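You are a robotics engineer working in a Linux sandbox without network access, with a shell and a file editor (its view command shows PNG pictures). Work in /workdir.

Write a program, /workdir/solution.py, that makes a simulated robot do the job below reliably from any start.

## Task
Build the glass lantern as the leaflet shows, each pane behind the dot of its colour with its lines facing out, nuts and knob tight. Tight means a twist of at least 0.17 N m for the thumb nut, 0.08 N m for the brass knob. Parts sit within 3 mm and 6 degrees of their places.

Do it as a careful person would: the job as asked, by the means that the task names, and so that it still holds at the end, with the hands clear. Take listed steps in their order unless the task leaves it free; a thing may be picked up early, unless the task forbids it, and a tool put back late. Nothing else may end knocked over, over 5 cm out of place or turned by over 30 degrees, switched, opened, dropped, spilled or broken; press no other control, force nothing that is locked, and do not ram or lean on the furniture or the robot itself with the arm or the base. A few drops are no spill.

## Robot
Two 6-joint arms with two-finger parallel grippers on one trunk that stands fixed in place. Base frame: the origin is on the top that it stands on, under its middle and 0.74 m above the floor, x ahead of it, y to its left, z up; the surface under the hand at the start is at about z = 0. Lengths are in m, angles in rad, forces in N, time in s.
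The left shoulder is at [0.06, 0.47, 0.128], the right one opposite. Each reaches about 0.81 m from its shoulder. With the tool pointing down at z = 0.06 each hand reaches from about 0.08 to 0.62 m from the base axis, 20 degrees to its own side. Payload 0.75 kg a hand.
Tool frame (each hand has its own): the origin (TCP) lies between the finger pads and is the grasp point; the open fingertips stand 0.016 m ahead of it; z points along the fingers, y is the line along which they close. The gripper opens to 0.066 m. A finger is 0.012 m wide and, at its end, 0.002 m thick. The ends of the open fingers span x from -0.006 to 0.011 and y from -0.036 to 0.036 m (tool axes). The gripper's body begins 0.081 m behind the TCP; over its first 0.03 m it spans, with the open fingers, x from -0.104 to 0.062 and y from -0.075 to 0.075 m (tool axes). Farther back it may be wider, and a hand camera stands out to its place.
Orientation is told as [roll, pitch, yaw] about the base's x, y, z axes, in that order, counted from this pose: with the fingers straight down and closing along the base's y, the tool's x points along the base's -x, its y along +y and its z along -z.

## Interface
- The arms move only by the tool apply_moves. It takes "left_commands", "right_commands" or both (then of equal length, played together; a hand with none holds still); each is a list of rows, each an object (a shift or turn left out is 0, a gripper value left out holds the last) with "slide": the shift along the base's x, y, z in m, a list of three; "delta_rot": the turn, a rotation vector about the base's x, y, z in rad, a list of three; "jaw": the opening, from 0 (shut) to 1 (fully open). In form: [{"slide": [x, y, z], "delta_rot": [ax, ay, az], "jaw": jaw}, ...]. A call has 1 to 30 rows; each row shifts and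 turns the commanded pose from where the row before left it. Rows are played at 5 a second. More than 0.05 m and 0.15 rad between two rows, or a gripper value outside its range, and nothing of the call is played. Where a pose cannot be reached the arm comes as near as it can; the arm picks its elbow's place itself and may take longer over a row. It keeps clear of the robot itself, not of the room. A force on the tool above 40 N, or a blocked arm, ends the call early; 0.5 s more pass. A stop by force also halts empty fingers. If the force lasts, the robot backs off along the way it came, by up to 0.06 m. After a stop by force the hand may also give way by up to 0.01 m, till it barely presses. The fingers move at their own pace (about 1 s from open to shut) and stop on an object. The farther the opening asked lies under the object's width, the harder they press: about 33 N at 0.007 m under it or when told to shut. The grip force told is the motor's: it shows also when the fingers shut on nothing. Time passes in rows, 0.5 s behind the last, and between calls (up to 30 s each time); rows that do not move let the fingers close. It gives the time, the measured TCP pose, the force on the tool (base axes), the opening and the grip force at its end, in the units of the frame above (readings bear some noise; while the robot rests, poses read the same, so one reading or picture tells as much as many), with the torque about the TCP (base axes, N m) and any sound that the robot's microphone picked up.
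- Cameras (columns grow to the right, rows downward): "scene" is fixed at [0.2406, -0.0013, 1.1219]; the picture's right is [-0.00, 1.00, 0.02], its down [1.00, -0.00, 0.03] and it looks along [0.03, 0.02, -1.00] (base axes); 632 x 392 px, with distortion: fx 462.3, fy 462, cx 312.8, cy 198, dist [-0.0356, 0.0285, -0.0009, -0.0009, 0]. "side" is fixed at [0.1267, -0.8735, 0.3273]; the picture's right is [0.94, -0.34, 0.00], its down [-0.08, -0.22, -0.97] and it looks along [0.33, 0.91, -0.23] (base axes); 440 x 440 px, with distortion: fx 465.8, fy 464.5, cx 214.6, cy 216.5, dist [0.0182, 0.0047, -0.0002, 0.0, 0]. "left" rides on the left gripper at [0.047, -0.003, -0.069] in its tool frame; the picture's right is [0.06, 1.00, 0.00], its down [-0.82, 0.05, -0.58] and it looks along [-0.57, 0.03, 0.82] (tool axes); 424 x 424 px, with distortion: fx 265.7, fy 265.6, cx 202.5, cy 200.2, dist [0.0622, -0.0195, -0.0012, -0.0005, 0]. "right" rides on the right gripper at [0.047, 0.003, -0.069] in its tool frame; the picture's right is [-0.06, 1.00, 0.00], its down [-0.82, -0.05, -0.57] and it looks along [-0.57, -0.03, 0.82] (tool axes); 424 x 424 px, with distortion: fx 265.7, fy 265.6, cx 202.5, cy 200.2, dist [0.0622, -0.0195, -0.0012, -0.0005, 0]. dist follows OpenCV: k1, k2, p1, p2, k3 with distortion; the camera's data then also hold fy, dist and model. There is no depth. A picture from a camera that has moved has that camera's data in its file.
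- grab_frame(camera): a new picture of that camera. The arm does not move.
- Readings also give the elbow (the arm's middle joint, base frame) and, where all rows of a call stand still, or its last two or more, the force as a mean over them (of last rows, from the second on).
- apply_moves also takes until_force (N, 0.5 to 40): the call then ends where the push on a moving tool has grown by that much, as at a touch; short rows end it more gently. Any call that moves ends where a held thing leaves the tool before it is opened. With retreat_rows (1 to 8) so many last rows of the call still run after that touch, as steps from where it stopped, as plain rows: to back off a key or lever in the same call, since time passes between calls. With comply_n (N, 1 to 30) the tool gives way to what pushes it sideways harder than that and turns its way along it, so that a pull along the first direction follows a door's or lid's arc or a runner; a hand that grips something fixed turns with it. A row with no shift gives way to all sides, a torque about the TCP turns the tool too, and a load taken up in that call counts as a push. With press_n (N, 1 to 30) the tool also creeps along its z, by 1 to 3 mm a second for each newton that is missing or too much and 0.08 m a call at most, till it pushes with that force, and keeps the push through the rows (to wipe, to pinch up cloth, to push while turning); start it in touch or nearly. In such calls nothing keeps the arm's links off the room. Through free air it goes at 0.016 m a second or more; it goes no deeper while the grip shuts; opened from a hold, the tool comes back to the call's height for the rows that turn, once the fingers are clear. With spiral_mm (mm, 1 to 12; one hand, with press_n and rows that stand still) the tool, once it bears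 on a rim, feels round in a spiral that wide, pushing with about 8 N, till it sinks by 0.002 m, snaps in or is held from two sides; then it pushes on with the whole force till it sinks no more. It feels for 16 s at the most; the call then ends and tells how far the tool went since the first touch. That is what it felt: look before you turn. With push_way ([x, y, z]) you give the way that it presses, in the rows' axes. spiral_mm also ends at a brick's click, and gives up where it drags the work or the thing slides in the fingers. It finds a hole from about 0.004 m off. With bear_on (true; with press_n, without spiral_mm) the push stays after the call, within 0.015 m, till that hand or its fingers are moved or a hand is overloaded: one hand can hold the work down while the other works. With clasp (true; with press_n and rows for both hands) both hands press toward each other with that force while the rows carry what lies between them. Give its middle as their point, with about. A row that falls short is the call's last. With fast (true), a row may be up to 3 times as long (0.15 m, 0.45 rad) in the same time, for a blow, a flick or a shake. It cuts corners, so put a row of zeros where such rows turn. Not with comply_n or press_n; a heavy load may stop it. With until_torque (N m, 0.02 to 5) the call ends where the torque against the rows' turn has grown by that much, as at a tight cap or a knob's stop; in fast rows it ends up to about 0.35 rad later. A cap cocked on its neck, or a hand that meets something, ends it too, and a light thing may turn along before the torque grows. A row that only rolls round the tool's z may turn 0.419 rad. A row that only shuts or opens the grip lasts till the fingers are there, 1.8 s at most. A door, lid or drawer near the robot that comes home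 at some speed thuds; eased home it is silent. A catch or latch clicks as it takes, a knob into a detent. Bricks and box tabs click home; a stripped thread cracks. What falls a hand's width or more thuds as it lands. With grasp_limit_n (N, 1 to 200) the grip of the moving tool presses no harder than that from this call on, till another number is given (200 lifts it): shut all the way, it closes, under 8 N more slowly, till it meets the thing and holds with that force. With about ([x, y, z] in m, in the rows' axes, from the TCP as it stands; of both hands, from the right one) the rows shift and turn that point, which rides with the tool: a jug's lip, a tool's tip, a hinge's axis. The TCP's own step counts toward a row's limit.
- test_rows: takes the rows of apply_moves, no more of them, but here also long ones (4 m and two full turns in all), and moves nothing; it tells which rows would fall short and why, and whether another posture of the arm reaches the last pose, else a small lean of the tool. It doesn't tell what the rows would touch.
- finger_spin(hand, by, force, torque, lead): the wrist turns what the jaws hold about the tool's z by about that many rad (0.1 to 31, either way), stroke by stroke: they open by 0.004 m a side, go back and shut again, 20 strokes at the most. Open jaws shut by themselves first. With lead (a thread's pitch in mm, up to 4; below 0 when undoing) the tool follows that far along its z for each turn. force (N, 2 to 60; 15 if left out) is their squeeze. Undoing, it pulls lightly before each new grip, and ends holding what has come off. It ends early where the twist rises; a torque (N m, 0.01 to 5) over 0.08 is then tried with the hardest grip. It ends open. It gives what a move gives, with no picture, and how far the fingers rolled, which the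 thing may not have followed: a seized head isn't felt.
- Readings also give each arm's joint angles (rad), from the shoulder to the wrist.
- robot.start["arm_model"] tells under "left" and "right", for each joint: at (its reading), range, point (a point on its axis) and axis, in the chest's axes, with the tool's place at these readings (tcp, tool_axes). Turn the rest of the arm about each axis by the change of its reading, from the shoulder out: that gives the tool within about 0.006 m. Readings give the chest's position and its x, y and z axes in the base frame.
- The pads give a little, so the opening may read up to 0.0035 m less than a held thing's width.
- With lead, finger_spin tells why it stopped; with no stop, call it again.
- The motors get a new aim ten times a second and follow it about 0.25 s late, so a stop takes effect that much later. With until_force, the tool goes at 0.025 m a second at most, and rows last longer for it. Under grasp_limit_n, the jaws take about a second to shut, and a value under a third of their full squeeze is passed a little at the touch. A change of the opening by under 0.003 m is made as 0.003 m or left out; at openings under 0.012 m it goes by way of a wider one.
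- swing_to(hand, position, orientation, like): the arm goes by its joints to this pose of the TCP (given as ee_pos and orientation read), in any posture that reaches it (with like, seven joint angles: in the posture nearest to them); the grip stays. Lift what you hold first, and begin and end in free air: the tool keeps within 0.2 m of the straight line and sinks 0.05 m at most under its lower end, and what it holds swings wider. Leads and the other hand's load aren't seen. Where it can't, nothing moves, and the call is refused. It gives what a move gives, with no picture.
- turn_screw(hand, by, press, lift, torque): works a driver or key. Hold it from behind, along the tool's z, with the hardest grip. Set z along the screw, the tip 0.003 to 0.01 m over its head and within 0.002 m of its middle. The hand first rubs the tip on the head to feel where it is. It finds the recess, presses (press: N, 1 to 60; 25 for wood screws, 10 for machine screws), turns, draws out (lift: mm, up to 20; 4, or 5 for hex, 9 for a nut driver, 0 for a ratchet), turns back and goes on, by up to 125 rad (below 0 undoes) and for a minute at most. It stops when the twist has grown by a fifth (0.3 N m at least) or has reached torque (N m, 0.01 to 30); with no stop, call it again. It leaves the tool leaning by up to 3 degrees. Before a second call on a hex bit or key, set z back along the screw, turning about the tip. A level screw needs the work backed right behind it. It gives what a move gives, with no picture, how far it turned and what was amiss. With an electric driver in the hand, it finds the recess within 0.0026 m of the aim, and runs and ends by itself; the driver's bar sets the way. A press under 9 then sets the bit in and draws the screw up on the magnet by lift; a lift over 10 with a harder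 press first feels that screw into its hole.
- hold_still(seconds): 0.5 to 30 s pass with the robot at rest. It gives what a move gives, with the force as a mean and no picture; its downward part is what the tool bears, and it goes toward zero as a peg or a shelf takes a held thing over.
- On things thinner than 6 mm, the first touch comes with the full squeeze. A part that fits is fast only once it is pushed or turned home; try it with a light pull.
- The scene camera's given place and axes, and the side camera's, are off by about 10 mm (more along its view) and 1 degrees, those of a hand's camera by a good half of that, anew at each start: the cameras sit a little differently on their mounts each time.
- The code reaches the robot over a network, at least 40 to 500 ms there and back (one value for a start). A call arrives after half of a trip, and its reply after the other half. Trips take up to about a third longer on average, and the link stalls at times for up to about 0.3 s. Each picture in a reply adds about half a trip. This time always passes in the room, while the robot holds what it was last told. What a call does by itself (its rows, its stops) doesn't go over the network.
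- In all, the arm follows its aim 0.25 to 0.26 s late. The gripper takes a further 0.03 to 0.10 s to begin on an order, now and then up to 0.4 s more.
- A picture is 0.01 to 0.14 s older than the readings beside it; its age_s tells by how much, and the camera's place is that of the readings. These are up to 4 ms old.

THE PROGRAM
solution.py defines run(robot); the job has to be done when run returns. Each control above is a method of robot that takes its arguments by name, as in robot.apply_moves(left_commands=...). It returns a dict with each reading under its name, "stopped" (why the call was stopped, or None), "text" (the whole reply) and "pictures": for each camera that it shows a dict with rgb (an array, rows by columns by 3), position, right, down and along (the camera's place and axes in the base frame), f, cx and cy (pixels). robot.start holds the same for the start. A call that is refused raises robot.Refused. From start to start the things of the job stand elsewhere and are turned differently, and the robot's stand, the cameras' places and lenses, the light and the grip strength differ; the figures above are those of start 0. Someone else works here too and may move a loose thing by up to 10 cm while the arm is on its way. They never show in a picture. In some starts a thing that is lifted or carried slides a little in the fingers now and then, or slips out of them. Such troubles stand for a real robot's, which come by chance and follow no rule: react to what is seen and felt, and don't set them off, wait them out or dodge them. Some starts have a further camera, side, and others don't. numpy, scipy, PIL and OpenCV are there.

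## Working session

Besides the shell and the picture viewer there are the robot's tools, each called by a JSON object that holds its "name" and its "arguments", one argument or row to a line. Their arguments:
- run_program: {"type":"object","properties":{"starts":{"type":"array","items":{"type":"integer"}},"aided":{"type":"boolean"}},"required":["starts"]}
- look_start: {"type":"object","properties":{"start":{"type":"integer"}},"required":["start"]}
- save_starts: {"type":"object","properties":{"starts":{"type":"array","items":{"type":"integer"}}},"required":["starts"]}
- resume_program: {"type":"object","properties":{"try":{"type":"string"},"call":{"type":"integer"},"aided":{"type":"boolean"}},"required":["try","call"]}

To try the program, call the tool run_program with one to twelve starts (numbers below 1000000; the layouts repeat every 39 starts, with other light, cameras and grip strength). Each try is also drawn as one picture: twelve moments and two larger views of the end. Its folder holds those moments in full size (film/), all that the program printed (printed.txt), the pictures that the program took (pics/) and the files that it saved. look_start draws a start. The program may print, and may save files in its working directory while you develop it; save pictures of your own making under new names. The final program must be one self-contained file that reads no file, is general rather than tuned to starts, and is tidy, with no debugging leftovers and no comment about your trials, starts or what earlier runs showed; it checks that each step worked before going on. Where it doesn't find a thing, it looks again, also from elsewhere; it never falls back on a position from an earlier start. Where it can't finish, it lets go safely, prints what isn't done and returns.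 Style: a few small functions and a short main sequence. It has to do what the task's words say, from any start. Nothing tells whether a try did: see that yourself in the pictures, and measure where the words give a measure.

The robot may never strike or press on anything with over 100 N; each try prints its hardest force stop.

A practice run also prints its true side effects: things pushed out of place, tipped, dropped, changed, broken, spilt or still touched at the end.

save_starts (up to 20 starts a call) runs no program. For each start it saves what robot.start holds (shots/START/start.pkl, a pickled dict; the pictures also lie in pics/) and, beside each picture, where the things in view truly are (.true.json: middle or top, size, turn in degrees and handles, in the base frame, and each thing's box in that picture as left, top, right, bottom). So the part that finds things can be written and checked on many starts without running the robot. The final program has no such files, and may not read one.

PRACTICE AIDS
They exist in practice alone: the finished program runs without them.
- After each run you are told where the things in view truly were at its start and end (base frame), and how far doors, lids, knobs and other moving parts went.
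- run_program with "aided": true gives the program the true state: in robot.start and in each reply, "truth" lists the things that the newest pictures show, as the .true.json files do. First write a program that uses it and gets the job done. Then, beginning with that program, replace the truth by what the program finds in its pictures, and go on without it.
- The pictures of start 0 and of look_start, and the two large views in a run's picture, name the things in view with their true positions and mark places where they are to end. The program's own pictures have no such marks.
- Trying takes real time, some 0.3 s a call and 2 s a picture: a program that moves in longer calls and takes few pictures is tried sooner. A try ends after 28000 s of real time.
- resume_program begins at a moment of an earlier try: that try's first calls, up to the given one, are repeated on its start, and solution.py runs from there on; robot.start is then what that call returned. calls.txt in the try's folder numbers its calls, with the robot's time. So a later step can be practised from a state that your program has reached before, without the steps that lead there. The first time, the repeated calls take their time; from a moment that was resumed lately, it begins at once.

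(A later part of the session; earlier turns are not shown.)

```bash
cd /workdir; ls; wc -l src/*
```

```text
__pycache__
build.sh
dev
dryall.sh
final_036.py
final_044.py
pics
py
runs
shots
solution.py
src
src_026
src_028
src_029
src_030
src_032
src_034
src_035
src_036
src_037
src_039
src_040
src_041
src_042
src_043
src_044
src_ctx4
start0
tmp
tools.py
tools_edit.py
   141 src/a_geometry.py
   207 src/b_arm.py
   204 src/c_vision.py
   130 src/d_shapes.py
    65 src/e_calibrate.py
   116 src/f_bench.py
   335 src/g_find.py
   325 src/h_handle.py
   151 src/i_base.py
   481 src/j_build.py
  2155 total
```

```bash
cd /workdir; cat src/j_build.py
```

```text
# ---------------------------------------------------------------- building

Seat = collections.namedtuple("Seat", "name kind anchor local entry colour", defaults=[None])
LOOSE_FITS = ("cup", "candle", "cap")
LEVER = {"pane": 0.029, "ring": ROD_CIRCLE, "post": 0.015}
PROBES = [[0 * X, 0 * X]] + [[0 * X] + [r * heading(a * np.pi / 2) for a in (1, 3, 0, 2, 0.5, 2.5, 1.5, 3.5)] for r in (1, 2)]


def seats_of(dots):
    """The leaflet's steps after the first: which part goes where, and how far above its seat its guide begins."""
    posts = [Seat("post %d" % (k + 1), "post", "base", upright(RODS[k] + BASE_TOP * Z, (k + 3.5) * SIXTH),
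                  ROD_TOPS[k] - BASE_TOP) for k in range(6)]
    panes = [Seat(colour + " pane", "pane", "base", upright(PANE_CIRCLE * heading(k * SIXTH) + RAIL_TOP * Z, (k - 1.5) * SIXTH),
                  EAVES - RAIL_TOP, colour) for k, colour in enumerate(dots)]
    nuts = [Seat("thumb nut %d" % (k // 2 + 1), "nut", "base", pose(RODS[k] + ROOF * Z), ROD_TOPS[k] - ROOF) for k in (1, 3, 5)]
    return [Seat("cup", "cup", "base", pose(BASE_TOP * Z), 0.005),
            Seat("candle", "candle", "base", pose(0.0255 * Z), 0.0265),
            *posts,
            *panes,
            Seat("top ring", "ring", "base", pose(EAVES * Z), max(ROD_TOPS) - EAVES),
            *nuts,
            Seat("cap", "cap", "ring", pose(0.0032 * Z), 0.0048),
            Seat("knob", "knob", "cap", pose(0.0366 * Z), 0.008)]


def locate(bench, seat):
    return bench.seated(seat.anchor)[0].pose @ seat.local


def read_lines(bench, pane):
    """Looks at both faces of a pane, and turns its pose so that its y axis leaves the lined one."""
    arm, marks = bench.nearer_arm(pane.pose), []
    for _ in range(2):
        pane.pose = pane.pose @ upright(0 * Z, np.pi)
        facing, target = bearing(-pane.pose[:3, 1]), carry(pane.pose, 0.085 * Z)
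        poses = (viewpoint(arm, target, facing + skew, tipping(facing + skew, lean), distance)
                 for distance, lean, skew in itertools.product((0.2, 0.25), (0.4, 0.2), (0, 0.35, -0.35)))
        travel(bench, arm, first_free(bench, arm, poses), opening=OPEN)
        view = snap(arm)
        T, _ = refit(bench, [view], pane, [0.003] * 3 + [FIXED] * 3)
        marks.append(lines_on(view, T))
    if marks[0] > marks[1]:
        pane.pose = pane.pose @ upright(0 * Z, np.pi)


def fetch(bench, seat):
    """Takes the part for a seat, by way of a place on the table if no one arm can do it. Gives the part."""
    def best_way(parts):
        ways = [plan(bench, part, locate(bench, seat), seat.entry + 0.012, seat.kind in THREADS) for part in parts]
        return min(ways, key=lambda way: way.cost)

    parts = [part for part in bench.loose(seat.kind) if part.colour == seat.colour]
    if not parts:
        raise Trouble("no %s was found" % seat.kind)
    if seat.kind == "pane":
        read_lines(bench, parts[0])
    for part in parts:
        if part.lying:
            stand_up(bench, part)
    way = best_way(parts)
    if not way.arm and not HANDLING[seat.kind].turns:
        owner = bench.nearer_arm(locate(bench, seat))
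        part = min(parts, key=lambda part: owner.span(part.pose[:3, 3]))
        mover = bench.nearer_arm(part.pose)
        shift_part(bench, plan_shift(
            bench, part, lambda spots: 30 * (owner.span(spots) - 0.555).clip(0) + 5 * (mover.span(spots) - 0.555).clip(0),
            lambda spot: best_way([Part(part.kind, spot)]).cost))
        way = best_way([part])
    if not way.arm:
        raise Trouble("no arm can bring the %s to its place" % seat.kind)
    way.part.seat = seat._replace(local=seat.local @ inv(locate(bench, seat)) @ way.seat)
    bench.builder = way.arm
    take(bench, way)
    return way.part


def post_watcher(bench, arm, part):
    """Brings the other hand's camera to where it sees the mouth of a part's guide from the side."""
    watcher, seat, hold = bench.other(arm), locate(bench, part.seat), inv(part.pose) @ arm.tcp
    mouth = carry(seat, part.seat.entry * Z)
    heights = np.linspace(-0.02, max(0.05, offset_of(part, seat)[0][2] + 0.01), 5)
    sweep = [solid for height, turn in itertools.product(heights, np.arange(10 if part.kind in THREADS else 1) * np.pi / 5)
             for solid in hand(arm.within_reach(seat @ upright(height * Z, turn) @ hold, mouth), 0.045)]
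    across = arm.tcp[:3, 0 if part.kind in ("post", "pane", "ring") else 1]

    def cost_of(option):
        azimuth, dip, distance, ahead = option
        stale = sum(max(0, 0.7 - abs(wrap(azimuth - earlier))) for earlier in part.watched_from)
        return (0.7 * abs(heading(azimuth) @ across) + 0.1 * abs(azimuth - watcher.radial(mouth))
                + 1.5 * dip + 8 * distance + abs(ahead - 0.5) + 2 * stale)

    options = itertools.product(watcher.radial(mouth) + np.arange(-4, 5) * 0.25, (0.3, 0.45, 0.6),
                                (0.2, 0.225, 0.25, 0.28), (0.35, 0.5, 0.65))
    poses = (viewpoint(watcher, mouth, azimuth, tipping(azimuth, np.pi / 2 - dip - ahead), distance, ahead)
             for azimuth, dip, distance, ahead in sorted(options, key=cost_of))
    watcher.go(*route(bench, watcher, first_free(bench, watcher, poses, sweep)), opening=OPEN)
    bench.watcher, bench.mismatch = watcher, pose()
    part.watched_from = [bearing(-watcher.tcp[:3, 0])]


def both_views(bench, arm, part):
    """Pictures by the hand that works on a part and by the one that watches it."""
    if not bench.watcher:
        post_watcher(bench, arm, part)
    own, side = snap(arm), snap(bench.watcher)
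    side.pose = bench.mismatch @ side.pose
    side.blinds += fingers(inv(side.pose) @ arm.tcp, arm.opening)
    return [own, side]


def match(bench, views, body):
    """Fits the lantern, the watcher's camera and one part to both views at once.

    Gives the share of the part's outline that was found, or 1 where too little of it can show to doubt it."""
    (part,), before = body.things, views[1].pose
    marks, others = landmarks(bench, part)
    frame = upright(carry(locate(bench, part.seat), part.seat.entry * Z))
    bodies = [Body(bench.built, frame, LANTERN_FREEDOM), Body(views[1:], frame, [0.003] * 3 + [0.005] * 3), body]
    bodies += [Body([cap], cap.pose, [0.002] * 2 + [FIXED] * 4) for cap in marks if cap.kind == "cap"]
    hits, _ = adjust(views, [part] + marks, bodies, others=others)
    for mark, found in zip(marks, hits[1:]):
        if mark.kind == "cap" and share_of(found) < 0.62:  # It may hang on the knob, and has to go back to the middle.
            mark.pose = locate(bench, mark.seat)
    bench.mismatch = views[1].pose @ inv(before) @ bench.mismatch
    if share_of(np.concatenate(hits[1:])) < 0.35:
        raise Trouble("the lantern is no longer where it was seen")
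    return share_of(hits[0]) if len(hits[0]) > 35 else 1.0


def in_seat(part):
    """A part in its guide as a body."""
    play = 0.002 if part.kind in LOOSE_FITS else 0.0007
    return Body([part], part.pose, [play, play, 0.003, FIXED, FIXED, 0.05 if part.handling.turns else FIXED])


def see_offset(bench, arm, doubt=0.72):
    """Looks with both hands, and gives the held part's shift and turn from its seat."""
    part = arm.held
    views = both_views(bench, arm, part)
    if match(bench, views, in_fingers(arm)) < doubt:
        see_held(bench, arm, views)
        if match(bench, views, in_fingers(arm)) < 0.6 * LOOKS[part.kind].share:
            raise Trouble("the %s is not seen in the fingers" % part.seat.name)
    arm.grip = inv(arm.tcp) @ part.pose
    return offset_of(part, locate(bench, part.seat))


def over_seat(bench, arm, height, aside=np.zeros(3)):
    """The tool pose that has the held part at a height over its seat."""
    seat = arm.held.seat
    return carrying(arm, locate(bench, seat) @ pose(aside), height, seat.entry)


def hover(bench, arm):
    seat = arm.held.seat
    travel(bench, arm, over_seat(bench, arm, max(seat.entry + 0.03, max(ROD_TOPS) + 0.015 - locate(bench, seat)[2, 3])))
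    see_offset(bench, arm)


def line_up(bench, arm, probe):
    """Brings the held part just over the mouth of its guide, till it is seen there or already in it. Gives the gap."""
    seat, play = arm.held.seat, arm.held.handling.play
    aside = 1.4 * play * probe
    for attempt in range(12):
        arm.go(*[over_seat(bench, arm, seat.entry + height, aside) for height in (0.012, 0.004)], stride=0.004)
        shift, turn = see_offset(bench, arm)
        miss = norm((shift - aside)[:2] * ([0.6, 1] if seat.kind == "pane" else 1)) + 0.5 * abs(turn) * LEVER.get(seat.kind, 0)
        if miss < play * (1 + attempt / 8) or shift[2] < seat.entry - 0.001:
            break
    return shift[2] - seat.entry


def lower(bench, arm):
    """Lowers the held part for as long as it follows; tells whether it got to its seat."""
    def slide(start, end):
        levels = np.linspace(start, end, 4 + int(abs(end - start) / 0.005))
        arm.follow([over_seat(bench, arm, level) for level in levels], learn=0)

    seat, stalls = arm.held.seat, 0
    last = seat.entry
    while True:
        shift, _ = see_offset(bench, arm, 0.4)
        height, shallow = shift[2], seat.entry - shift[2] < min(0.015, max(0.005, seat.entry / 3))
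        if norm(shift[:2]) > 0.0045:
            rise(arm, seat.entry + 0.004 - height)
            return False
        if height < min(0.003 + 0.0003 * stalls, seat.entry / 2):
            return True
        if height > last - 0.002:
            if shallow:
                return False
            stalls += 1
        if stalls > 3:
            slide(height, seat.entry + 0.01)
            raise Trouble("the %s sticks" % seat.name)
        slide(height - 0.003, max(height - (0.02 if shallow or stalls else 1), -0.004 * (1 + min(stalls, 2))))
        last = height


def centre(bench, arm):
    """Sets a part that has play on its seat down again, till it stands in the middle."""
    for _ in range(3 * (arm.held.kind in LOOSE_FITS)):
        if norm(offset_of(arm.held, locate(bench, arm.held.seat))[0][:2]) > 0.0014:
            arm.alight(over_seat(bench, arm, -0.0005))
            see_offset(bench, arm, 0.4)


def insert(bench, arm):
    """Finds the mouth of the guide with the held part, and lowers the part to its seat."""
    for probes in PROBES:
        hover(bench, arm)
        for probe in probes:
            sink(arm, line_up(bench, arm, probe) + 0.009)
            if lower(bench, arm):
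                return centre(bench, arm)
    raise Trouble("the %s does not go in" % arm.held.seat.name)


def height_of(bench, part):
    return offset_of(part, locate(bench, part.seat))[0][2]


def see_seated(bench, arm, part):
    """Measures a part in its guide with both hands; gives the share of its outline that was found."""
    seat = locate(bench, part.seat)
    shift, turn = offset_of(part, seat)
    kept = [part.kind in LOOSE_FITS] * 2 + [part.kind in THREADS or 0.003 < shift[2] < 0.007]
    part.pose = seat @ upright(np.clip(shift * kept, [-0.003, -0.003, 0], [0.003, 0.003, 0.007]), turn * (part.kind == "post"))
    views = both_views(bench, arm, part)
    share = match(bench, views, in_seat(part))
    if part.kind == "post" and share < 0.8:
        on_rails = [locate(bench, part.seat) @ upright((RAIL_TOP - BASE_TOP) * Z, yaw) for yaw in np.arange(30) * np.pi / 15]
        part.pose, _ = refit(bench, views, part, in_seat(part).freedom, starts=on_rails)
        share = match(bench, views, in_seat(part))
    return share


def is_seated(bench, arm, part):
    """Whether a part is seen in its guide."""
    return see_seated(bench, arm, part) > max(0.43, 0.9 * LOOKS[part.kind].share)


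def settle(bench, arm, part):
    """Takes hold again of a part that is in its guide but off its seat, and works it into place."""
    grip, turn = arm.grip, offset_of(part, locate(bench, part.seat))[1] * (part.kind == "post")
    twist = np.clip(-turn, -0.7, 0.7)
    close_in(bench, arm, part, upright(0 * Z, -turn - twist / 2) @ inv(grip), [0.02], see_seated, part.handling.force)
    part.seated = False
    arm.go(turned_about(arm.tcp, part.pose[:3, 3], twist * Z), learn=0)
    if height_of(bench, part) > 0.002:
        sink(arm, height_of(bench, part) + 0.005)
    centre(bench, arm)
    let_go(arm)
    part.seated, arm.grip = True, grip


def leave(bench, arm, part):
    """Draws the open hand off a part and checks that the part sits on its seat; sets it right if it is a little off."""
    for play in (0.0016, 0.002, 0.0026):
        rise(arm, 0.045)
        part.seated = is_seated(bench, arm, part)
        shift, turn = offset_of(part, locate(bench, part.seat))
        if part.seated and norm(shift) < 0.003 and abs(turn) < 0.1 and (part.kind not in LOOSE_FITS or norm(shift[:2]) < play):
            part.pose = locate(bench, part.seat) @ pose(shift * [1, 1, 0] * (part.kind == "cap"))
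            return
        if not part.seated or part.kind in THREADS:
            break
        settle(bench, arm, part)
    raise Trouble("the %s is not in its place" % part.seat.name)


# ---------------------------------------------------------------- screwing

# The twists are the wrist's readings, so they allow for its friction; the push keeps the cap from turning with the knob.
Thread = collections.namedtuple("Thread", "enough plenty push")
THREADS = {"nut": Thread(0.3, 0.36, 0), "knob": Thread(0.17, 0.23, 11)}
PITCH, FLAT, ACROSS_FLATS = 0.001, np.pi / 4, 0.0233


def stroke_for(bench, arm, T):
    """The turn about the upright, by whole flats of a nut, that winds the wrist back from a pose, and the stroke from there."""
    angles = np.linspace(-2.78, 2.78, 38) - arm.readings_for(T)[5]
    free = [gap(hand(T @ upright(0 * Z, angle), 0.04), bench.fixtures) > 0.012 for angle in angles]
    runs = [[angle for angle, _ in run] for clear, run in itertools.groupby(zip(angles, free), lambda x: x[1]) if clear]
    longest = max(runs, key=len, default=[0])
    back = FLAT * np.floor(-longest[0] / FLAT)
    if longest[-1] + back < 0.3:
        raise Trouble("the hand has no room to turn")
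    return back, longest[-1] + back


def turn_wrist(arm, aim, angle, **options):
    """Turns the wrist alone, clockwise, on from the joints' commands in aim."""
    aims = np.tile(aim, (2 + int(abs(angle) / 0.14), 1))
    aims[:, 5] += np.linspace(0, angle, len(aims))
    arm.play(aims, **options)
    if not is_holding(arm, arm.held):
        raise Trouble("the %s has slipped from the fingers" % arm.held.kind)


def roll(arm, angle, push, **options):
    """Turns the wrist while the arm pushes down so many newtons."""
    turn_wrist(arm, arm.q + friction(arm.q)[0] + push * give(arm.q), angle, **options)


def tighten(arm, stroke, thread):
    """Turns the held part on in short steps, till the twist is there or the fingers slip; tells whether it is tight."""
    start, end, twist, peak = arm.tcp, arm.q[5] + stroke, 0, 0
    roll(arm, 0, thread.push)
    while arm.q[5] < end - 0.15:
        turn_wrist(arm, arm.aim, 0.1 if twist > 0.12 else 0.2, pause=2)
        if norm((arm.tcp - start)[:3, 3]) > 0.0065:
            break
        twist = arm.reply[arm.side + "_wrist_torque"][2]
        peak = max(peak, twist)
        if peak > thread.plenty or peak > max(thread.enough, twist + 0.05):
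            break
    return peak > thread.enough


def check_square(arm):
    if arm.grip[2, 2] > -np.cos(0.17):
        raise Trouble("the %s has tipped in the fingers" % arm.held.kind)


def on_thread(bench, part):
    """Whether a nut or the knob, as last seen, is upright and well down its thread."""
    if part.kind not in THREADS or not part.seat:
        return False
    shift, _ = offset_of(part, locate(bench, part.seat))
    return shift[2] < part.seat.entry - 0.0014 and norm(shift[:2]) < 0.003 and part.pose[2, 2] > np.cos(0.17)


def start_thread(bench, arm):
    """Sets the held part on its thread and gives it a first turn."""
    part = arm.held
    check_square(arm)
    back, stroke = stroke_for(bench, arm, over_seat(bench, arm, 0))
    part.seat = part.seat._replace(local=part.seat.local @ upright(0 * Z, back))
    hover(bench, arm)
    for probe in PROBES[0] + PROBES[1]:
        check_square(arm)
        sink(arm, line_up(bench, arm, probe) + 0.008)
        wound = arm.q[5]
        roll(arm, stroke, 6, until_torque=0.15)
        see_offset(bench, arm)
        if on_thread(bench, part):
            return arm.relax()
        roll(arm, wound - arm.q[5], 0)
    raise Trouble("the %s does not take its thread" % part.seat.name)


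def regrip(bench, arm, part, height, on_corners):
    """Winds the open hand back and grips a part on its thread; gives the stroke that the wrist has from there."""
    seat = locate(bench, part.seat)
    azimuth = bearing(-(inv(seat) @ arm.tcp)[:3, 0]) + on_corners * FLAT / 2
    back, stroke = stroke_for(bench, arm, seat @ hold_of(part.kind, azimuth))
    part.pose, hold = lifted(seat, max(0, height)), hold_of(part.kind, azimuth + back)
    if norm((part.pose @ hold - arm.tcp)[:3, 3]) > 0.02:
        travel(bench, arm, lifted(part.pose @ hold, 0.03), opening=0.045)
        see_seated(bench, arm, part)
    close_in(bench, arm, part, hold, [], see_seated, 33)
    return stroke


def fasten(bench, arm, part):
    """Turns a part down its thread, stroke by stroke, till it is tight."""
    thread, height, on_corners, tight = THREADS[part.kind], height_of(bench, part), False, False
    total = idle = 0
    while not tight:
        if total > 90 or idle > 25:
            raise Trouble("the %s does not get tight" % part.seat.name)
        stroke = regrip(bench, arm, part, height, on_corners)
        height, wound = (height + 2 * height_of(bench, part)) / 3, arm.q[5]
        if height < 0.0021:
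            push = min(thread.push, 0.4 * arm.reply[arm.side + "_finger_force"]) * (1 + max(0, idle - 6) / 25)
            tight = tighten(arm, stroke, thread._replace(push=push))
        else:
            roll(arm, stroke, 4, until_torque=0.15)
        turned, on_corners = arm.q[5] - wound, arm.opening > ACROSS_FLATS
        arm.relax()
        let_go(arm)
        total, idle = total + max(1, turned), idle + turned * (height < 0.0006)
        height -= PITCH * turned / (2 * np.pi)


# ---------------------------------------------------------------- the job

def install(bench, seat):
    """Brings a part to its seat and checks it there; takes up the work where an earlier attempt left it."""
    bench.due = seat.kind
    part = next((part for part in bench.seated(seat.kind) if part.seat.name == seat.name), None)
    bench.workpiece = part = part or bench.builder.held or fetch(bench, seat)
    if not part.seated:
        (start_thread if seat.kind in THREADS else insert)(bench, bench.builder)
        let_go(bench.builder)
        part.seated = True
    if seat.kind in THREADS:
        fasten(bench, bench.builder, part)
    leave(bench, bench.builder, part)
    bench.workpiece = None


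def free_hands(bench):
    """Opens each hand, unless it carries a part, and raises it."""
    for arm in bench.arms:
        arm.relax()
        if arm.held and (arm.held.seated or on_thread(bench, arm.held) or not is_holding(arm, arm.held)):
            let_go(arm)
        elif not arm.held:
            arm.jaws(min(OPEN, arm.opening + 0.012))
    for arm in bench.arms:
        if arm.tcp[2, 3] < 0.22 and arm is not bench.watcher:
            rise(arm, 0.23 - arm.tcp[2, 3])


def stayed(bench, arm, part):
    """Whether a part that has left the fingers at its guide is seen in it, on a second look."""
    if apart(part.pose, locate(bench, part.seat)) > 0.01:
        return False
    travel(bench, arm, arm.within_reach(lifted(locate(bench, part.seat), 0.045) @ inv(arm.grip)), opening=part.handling.clear)
    part.seated = is_seated(bench, arm, part)
    if not part.seated:
        bench.parts.remove(part)
    return part.seated


def recover(bench, attempt):
    """Sorts things out after a mishap. Every other time, or if the part is lost, looks over the whole table anew."""
    free_hands(bench)
    part, held = bench.workpiece, bench.builder.held
    bench.workpiece = part if held else None
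    if part and (held or stayed(bench, bench.builder, part)) and attempt % 2:
        return
    for arm in bench.arms:
        if arm.held:
            put_away(bench, arm)
    bench.workpiece = None
    if bench.dots:
        take_stock(bench)
    if part and part.seated:
        stayed(bench, bench.builder, part)


def persist(bench, step, *arguments):
    """Tries a step, and tries again after a mishap or after pictures that gave nothing to work with."""
    for attempt in range(8):
        try:
            if attempt:
                recover(bench, attempt)
            return step(bench, *arguments)
        except (Trouble, ValueError) as trouble:
            print("Trouble:", trouble)
    raise Trouble("too many mishaps")


def withdraw(bench):
    """Stands whatever is still in hand on the table, and parks both arms."""
    free_hands(bench)
    for arm in bench.arms:
        if arm.held:
            put_away(bench, arm)
        park(bench, arm)


def run(robot):
    bench, undone = Bench(robot), ["everything"]
    try:
        persist(bench, place_base)
        undone = [seat.name for seat in seats_of(bench.dots)]
        for seat in seats_of(bench.dots):
            persist(bench, install, seat)
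            undone.remove(seat.name)
    except Trouble:
        print("Not done:", ", ".join(undone))
    try:
        persist(bench, withdraw)
    except Trouble:
        print("Not done: the hands are not parked")
```

```bash
cd /workdir; cat src/h_handle.py
```

```text
# ---------------------------------------------------------------- taking and setting down

# The openings on and clear of a part, the height of the hold on it and its depth beyond the TCP, the grip force,
# the number of equal turns on its seat (0 for a round part) and the play at the mouth of its guide.
Handling = collections.namedtuple("Handling", "width clear height depth force turns play")
HANDLING = {
    "cup": Handling(0.05, 0.056, 0.028, 0.013, 20, 0, 0.001),
    "candle": Handling(0.04, 0.052, 0.042, 0.006, 20, 0, 0.001),
    "post": Handling(0.024, 0.038, 0.092, 0, 26, 1, 0.0008),
    "pane": Handling(0.006, 0.018, 0.091, 0, 26, 1, 0.0005),
    "ring": Handling(0.058, 0.066, 0.014, 0, 33, 6, 0.0008),
    "nut": Handling(0.025, 0.039, 0.008, 0.0125, 33, 0, 0.0008),
    "cap": Handling(0.052, 0.066, 0.027, 0.005, 26, 0, 0.0008),
    "knob": Handling(0.025, 0.039, 0.017, 0.007, 33, 0, 0.0008),
}
AS_IT_LIES = {"nut": Handling(0.012, 0.026, 0.006, 0.011, 33, 0, 0), "knob": Handling(0.025, 0.039, 0.017, 0.011, 33, 0, 0)}
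Plan = collections.namedtuple("Plan", "cost arm part hold seat")
NO_PLAN = Plan(np.inf, None, None, None, None)


def hold_of(kind, azimuth, lean=0.0, depth=None):
    """The tool's pose in the frame of a part that it grips across the middle."""
    handling = HANDLING[kind]
    return pose(handling.height * Z, tool_axes(azimuth, tipping(azimuth, lean))) @ pose(-(depth or handling.depth) * Z)


def holds(part, straight):
    """The holds by which a part can be taken, each with how awkward it is."""
    kind, handling = part.kind, part.handling
    if part.stays_lying:
        pads, sides = (Z, (np.pi / 2, -np.pi / 2)) if kind == "nut" else (Y, (0, np.pi))
        return [(abs(lean) / 2, pose(handling.height * Z, rot(lean * pads) @ rot(np.pi / 2 * Y))
                 @ upright(-handling.depth * Z, side)) for lean in np.arange(-3, 4) * 0.25 for side in sides]
    if part.lying:
        return [(less, hold_of(kind, azimuth, np.cos(azimuth) * (SLANTS[kind] + most - less), 0.011))
                for azimuth, most in ((0, 0.85), (np.pi, 0.72)) for less in (0, 0.15, 0.3)]
    if kind == "ring":
        middle, clearance = (RING_RADIUS + RING_BORE) / 2, max(0, 0.0035 - part.pose[2, 3])
        return [(0, pose(middle * heading(k * SIXTH) + clearance * Z) @ hold_of(kind, k * SIXTH + side * np.pi / 2))
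                for k in range(6) for side in (1, -1)]
    azimuths, drops = ((0, np.pi), (0.006, 0, 0.012)) if kind == "pane" else (np.arange(24) * np.pi / 12, (0,))
    leans, dread = (0,) if straight else np.arange(-4, 5) * 0.12, 1 if handling.turns else 2
    return [(dread * abs(lean) + 2 * max(0, lean - 0.24) + 30 * abs(drop - drops[0]), lifted(hold_of(kind, azimuth, lean), -drop))
            for azimuth, lean, drop in itertools.product(azimuths, leans, drops)]


def turns_on(seat, part, count):
    """A part's pose on a seat in so many turns. One that lay on its side is left so, or slanting, to fall on its foot."""
    slant = TOPPLED[part.kind][0] if part.stays_lying else SLANTS[part.kind] if part.lying else 0
    rest = pose(part.radius * np.sin(slant) * Z, rot(Y * slant))
    return [seat @ upright(0 * Z, k * 2 * np.pi / count) @ rest for k in range(count)]


def strain(arm, T, rise, slack=0.02):
    """How hard it is for an arm to bring its tool down to a pose from above, where it may fall short by the slack."""
    top = lifted(T, rise)
    excess = norm(arm.wrist(top)) - WRIST_REACH
    if excess > slack or not arm.reaches(T) or not arm.reaches(arm.within_reach(top)):
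        return np.inf
    twist, bend = np.abs(arm.readings_for(T)[[3, 5]]), arm.readings_for(top)[4]
    if bend > JOINT_HIGH[4]:
        return np.inf
    stretch = 20 * max(0, excess + 0.012) + 100 * max(0, excess - 0.03)
    return stretch + 0.02 * twist.sum() + 2 * max(0, twist[1] - 2.6) + 2 * max(0, bend - 1.95)


def crowding(bench, arm, part, T, opening):
    """How near the hand comes to other things at a pose, and on its way down to it."""
    column = [hand(arm.within_reach(lifted(T, height)), opening) for height in (0, 0.05, 0.1, 0.15)]
    room = gap(sum(column, []), bench.obstacles(part), 0.015)
    points = np.vstack([solid.points for solid in column[0]])
    clutter = bench.from_clutter(points[points[:, 2] < 0.025]).min() if points[:, 2].min() < 0.012 else 1
    return np.inf if room < 0.001 else 40 * (0.015 - room + max(0, 0.015 - clutter))


def effort_of_taking(bench, arm, part, T):
    """How hard it will be to take a part once it lies at a pose."""
    return min(awkward + strain(arm, T @ hold, 0.03) + crowding(bench, arm, part, T @ hold, 0.047)
               for awkward, hold in holds(Part(part.kind, T), False))


def remembered(function):
    """Keeps the results of a function of an arm and a pose."""
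    known = {}

    def wrapper(arm, T):
        key = arm, (T.round(4) + 0.0).tobytes()
        return known[key] if key in known else known.setdefault(key, function(arm, T))
    return wrapper


def plan(bench, part, seat, rise, straight=False):
    """The easiest way for one arm to take a part and to set it on a seat, in any of its equal turns."""
    handling, options, best = part.handling, [], NO_PLAN
    seats = turns_on(seat, part, handling.turns or 24)
    strain_there = remembered(lambda arm, T: strain(arm, T, rise, 0.002 if straight else 0.042))
    crowding_here = remembered(lambda arm, T: crowding(bench, arm, part, T, min(OPEN, handling.width + 0.022)))
    crowding_there = remembered(lambda arm, T: crowding(bench, arm, part, T, handling.clear))
    effort_after = remembered(lambda arm, T: effort_of_taking(bench, arm, part, T) if part.stays_lying else 0)
    for arm, (awkward, hold) in itertools.product(bench.arms, holds(part, straight)):
        cost = awkward + strain(arm, part.pose @ hold, 0.03)
        if cost < np.inf:
            options += [Plan(cost + strain_there(arm, seat @ hold), arm, part, hold, seat) for seat in seats]
    for way in sorted(options, key=lambda option: option.cost):
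        if way.cost >= best.cost:
            break
        cost = way.cost + crowding_here(way.arm, part.pose @ way.hold) + crowding_there(way.arm, way.seat @ way.hold)
        cost += effort_after(way.arm, way.seat)
        if cost < best.cost:
            best = way._replace(cost=cost)
    return best


def refit(bench, views, part, freedom, frame=None, reach=(0, 0, 0), starts=()):
    """The pose that fits the views best, of those near the part's own and within reach of the starts."""
    others = solids_of(other for other in bench.parts if other is not part)
    best = fit(views, part, part.pose, freedom, frame, (5, 3, 2, 2), others)[:2]
    if best[1] < 0.8:
        for T in [T for start in starts for T in scan(views, part.shape, start, reach, others, 3)]:
            T, share, _ = fit(views, part, T, freedom, frame, (5, 3, 2, 2), others)
            if share > best[1] + 0.12:
                best = T, share - 0.1
    return best


def see_loose(bench, arm, part, reach=0.004, view=None):
    """Corrects the pose of a part at rest; gives the share of its outline that was found."""
    reach = [reach, reach, 0 if part.lying else min(reach, 0.006 + np.ptp(LOOKS[part.kind].levels))]
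    part.pose, share = refit(bench, [view or snap(arm)], part, *at_rest(part, part.pose, 0.0005 if part.lying else 0.003, 0.1),
                             reach, [part.pose])
    return share


def is_as_known(view, part):
    """Whether a post's grooves still lie as they were seen, and a pane still has its colour."""
    if part.kind == "post":
        return abs(groove_turn([(view, part.pose)])) < 0.3
    return part.kind != "pane" or pane_colours(Survey([view]), [part], COLOURS) == [part.colour]


def in_fingers(arm):
    """The held part as a body, which most easily swings about the line between the pads."""
    part = arm.held
    frame = pose(carry(arm.tcp, part.handling.depth * Z), part.pose[:3, :3] @ rot(Z * bearing(arm.grip[1, :3])))
    turn = {"post": 0.04, "ring": 0.04, "pane": 0.005}.get(part.kind, FIXED)
    return Body([part], frame, [0.0007, 0.0015, 0.0015, 0.025, 0.009, turn])


def see_held(bench, arm, views):
    """Corrects the pose of the part in the fingers, where it may have swung or slid down."""
    (part,), frame, freedom = in_fingers(arm)
    swings = [angle * frame[:3, 0] for angle in np.arange(-6, 7) * (0.12 if part.kind in BRASS and len(views) > 1 else 0.04)]
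    swings += [angle * frame[:3, 1] for angle in (-0.05, 0.05) if part.kind == "ring"]
    slide = min(0.014, LOOKS[part.kind].top / 3)
    starts = [turned_about(lifted(part.pose, 0.006 - slide), frame[:3, 3], swing) for swing in swings]
    part.pose, _ = refit(bench, views, part, freedom, frame, [0, 0, slide + 0.003], starts)
    arm.grip = inv(arm.tcp) @ part.pose


def is_holding(arm, part):
    return abs(arm.opening - part.handling.width + 0.0015) < 0.0035


def close_in(bench, arm, part, hold, heights, see, force):
    """Brings the open fingers round a part, seeing it anew at each of the heights, and shuts them."""
    for attempt, height in enumerate(heights + [0] * 7):
        arm.alight(arm.within_reach(lifted(part.pose @ hold, height)))
        if see(bench, arm, part) < 0.7 * LOOKS[part.kind].share:
            raise Trouble("the %s is no longer where it was seen" % part.kind)
        if norm((part.pose @ hold - arm.tcp)[:3, 3]) < 0.0016 + 0.0003 * attempt:
            break
    else:
        raise Trouble("the fingers do not get round the " + part.kind)
    arm.jaws(0, force)
    if not is_holding(arm, part):
        raise Trouble("the fingers missed the " + part.kind)
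    arm.held, arm.grip = part, inv(arm.tcp) @ part.pose
    arm.grip[1, 3] = inv(hold)[1, 3]


def rise(arm, height):
    start = arm.tcp
    arm.go(*[arm.within_reach(lifted(start, share * height)) for share in (0.5, 1)], stride=0.012)


def take(bench, way):
    """Grips a part and lifts it clear."""
    arm, part = way.arm, way.part
    opening = min(OPEN, part.handling.width + 0.022)
    travel(bench, arm, arm.within_reach(lifted(part.pose @ way.hold, 0.05)), opening=opening)
    view, expected = snap(arm), part.pose
    if see_loose(bench, arm, part, 0.015, view) < 0.75 * LOOKS[part.kind].share or not is_as_known(view, part):
        bench.letdowns.append(expected)
        raise Trouble("the %s is no longer as it was seen" % part.kind)
    close_in(bench, arm, part, way.hold, [0.022], see_loose, part.handling.force)
    part.refuges = refuges(bench, arm, part, part.pose)
    rise(arm, 0.06)


def carrying(arm, seat, height, entry):
    """The tool pose that has the held part over its seat, tipped about the mouth of its guide if out of reach."""
    return arm.within_reach(lifted(seat, height) @ inv(arm.grip), carry(seat, entry * Z))


def offset_of(part, seat):
    """Where a part's origin is in the frame of its seat, and how far it is turned."""
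    local = inv(seat) @ part.pose
    turns = part.handling.turns
    return local[:3, 3], wrap(bearing(local[:3, 0]), 2 * np.pi / turns) if turns else 0.0


def sink(arm, depth, stride=0.002):
    """Lowers the tool from where it is, with no sideways correction."""
    start = arm.tcp
    steps = np.linspace(0, depth, 2 + int(abs(depth) / stride))[1:]
    arm.follow([lifted(start, -step) for step in steps], learn=0)


def let_go(arm):
    part, arm.held = arm.held, None
    arm.jaws(part.handling.clear)


def feel_down(arm, seat):
    """Lowers the held part in steps for as long as it follows; tells whether it got down to the seat's level."""
    heights = [np.inf, (arm.held.pose - seat)[2, 3]]
    while -0.004 < heights[-1] < heights[-2] - 0.004:
        sink(arm, 0.008)
        heights.append((arm.held.pose - seat)[2, 3])
    arm.relax()
    return heights[-1] < 0.006


def set_down(bench, arm, seat):
    """Stands the held part on the table, or in its holder, whose slot it feels for."""
    part = arm.held
    travel(bench, arm, carrying(arm, seat, 0.05, 0))
    for aside in (0, 1, -1, 2, -2, 0, 3, -3, 4, -4):
        see_held(bench, arm, [snap(arm)])
        arm.go(*[carrying(arm, seat @ pose(0.001 * aside * Y), height, 0) for height in (0.036, 0.026)], stride=0.005)
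        if feel_down(arm, seat) or aside and part.kind != "pane":
            break
    else:
        raise Trouble("the %s does not come down" % part.kind)
    let_go(arm)
    rise(arm, 0.045)
    part.lying, part.handling = part.stays_lying, HANDLING[part.kind]
    part.pose = seat if part.lying else upright(part.pose[:3, 3], bearing(part.pose[:3, 0]))
    if see_loose(bench, arm, part, 0.012) < LOOKS[part.kind].share:
        raise Trouble("the %s did not stay where it was set down" % part.kind)


def free_spots(bench, part, cost_of):
    """Some places on the table with room for a part, apart from each other and the best first."""
    spots, chosen = CELLS[70:320:8, 90:-90:8].reshape(-1, 3), []
    room = bench.room(spots, part) - part.radius
    headroom = np.min([solid.distance(spots + 0.11 * Z) for solid in bench.obstacles(part)], axis=0)
    cost = cost_of(spots) + 10 * (0.05 - room).clip(0) + 3 * (0.12 - headroom).clip(0)
    cost += 0.3 * norm(spots - part.pose[:3, 3], axis=1)
    for index in np.argsort(cost):
        if room[index] > 0.015 and all(norm(spots[index] - spot) > 0.035 for spot in chosen):
            chosen.append(spots[index])
    return [pose(spot) for spot in chosen[:16]]


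def stretch_of(arm):
    """A cost for places on the table, which grows where the arm must stretch."""
    return lambda spots: 10 * (arm.span(spots) - 0.5).clip(0)


def refuges(bench, arm, part, home):
    """The places where a part in hand may be left, each given once: where it stood, if no peg is there, then free ones."""
    if part.kind in ("pane", "ring") or home[2, 3] < 0.006 and not part.lying:
        yield home
    if part.kind != "pane":
        yield from free_spots(bench, part, stretch_of(arm))


def put_away(bench, arm):
    """Stands the held part where the hand has room for it."""
    part = arm.held

    def cost_of(seat):
        T = seat @ inv(arm.grip)
        return strain(arm, T, 0.05) + crowding(bench, arm, part, T, part.handling.clear)

    for spot in part.refuges:
        seat = min(turns_on(spot, part, 1 if part.kind == "pane" else 12), key=cost_of)
        if cost_of(seat) < (3 if part.kind == "pane" else 0.8):
            return set_down(bench, arm, seat)
    raise Trouble("there is no place to put the %s down" % part.kind)


def plan_shift(bench, part, cost_of, onward=lambda spot: 0):
    """The way to a free place on the table, weighing what the place costs and what the way on from there would."""
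    best = NO_PLAN._replace(part=part)
    for rank, spot in enumerate(free_spots(bench, part, cost_of)):
        way = plan(bench, part, spot, 0.03)
        if way.cost < best.cost:
            best = min(best, way._replace(cost=way.cost + 0.05 * rank + onward(spot)), key=lambda way: way.cost)
        if best.cost < 0.8 + 0.2 * rank:
            break
    return best


def shift_part(bench, way):
    if not way.arm:
        raise Trouble("there is no way to move the %s" % way.part.kind)
    take(bench, way)
    set_down(bench, way.arm, way.seat)


def stand_up(bench, part):
    """Stands a lying part on its foot. One that lies awkwardly for that is first carried off as it lies."""
    cost_of = stretch_of(bench.nearer_arm(part.pose))
    way = plan_shift(bench, part, cost_of)
    part.handling = AS_IT_LIES[part.kind]
    away = plan_shift(bench, part, cost_of)
    if away.cost + 0.3 < way.cost:
        shift_part(bench, away)
        way = plan_shift(bench, part, cost_of)
    part.handling = HANDLING[part.kind]
    shift_part(bench, way)
```

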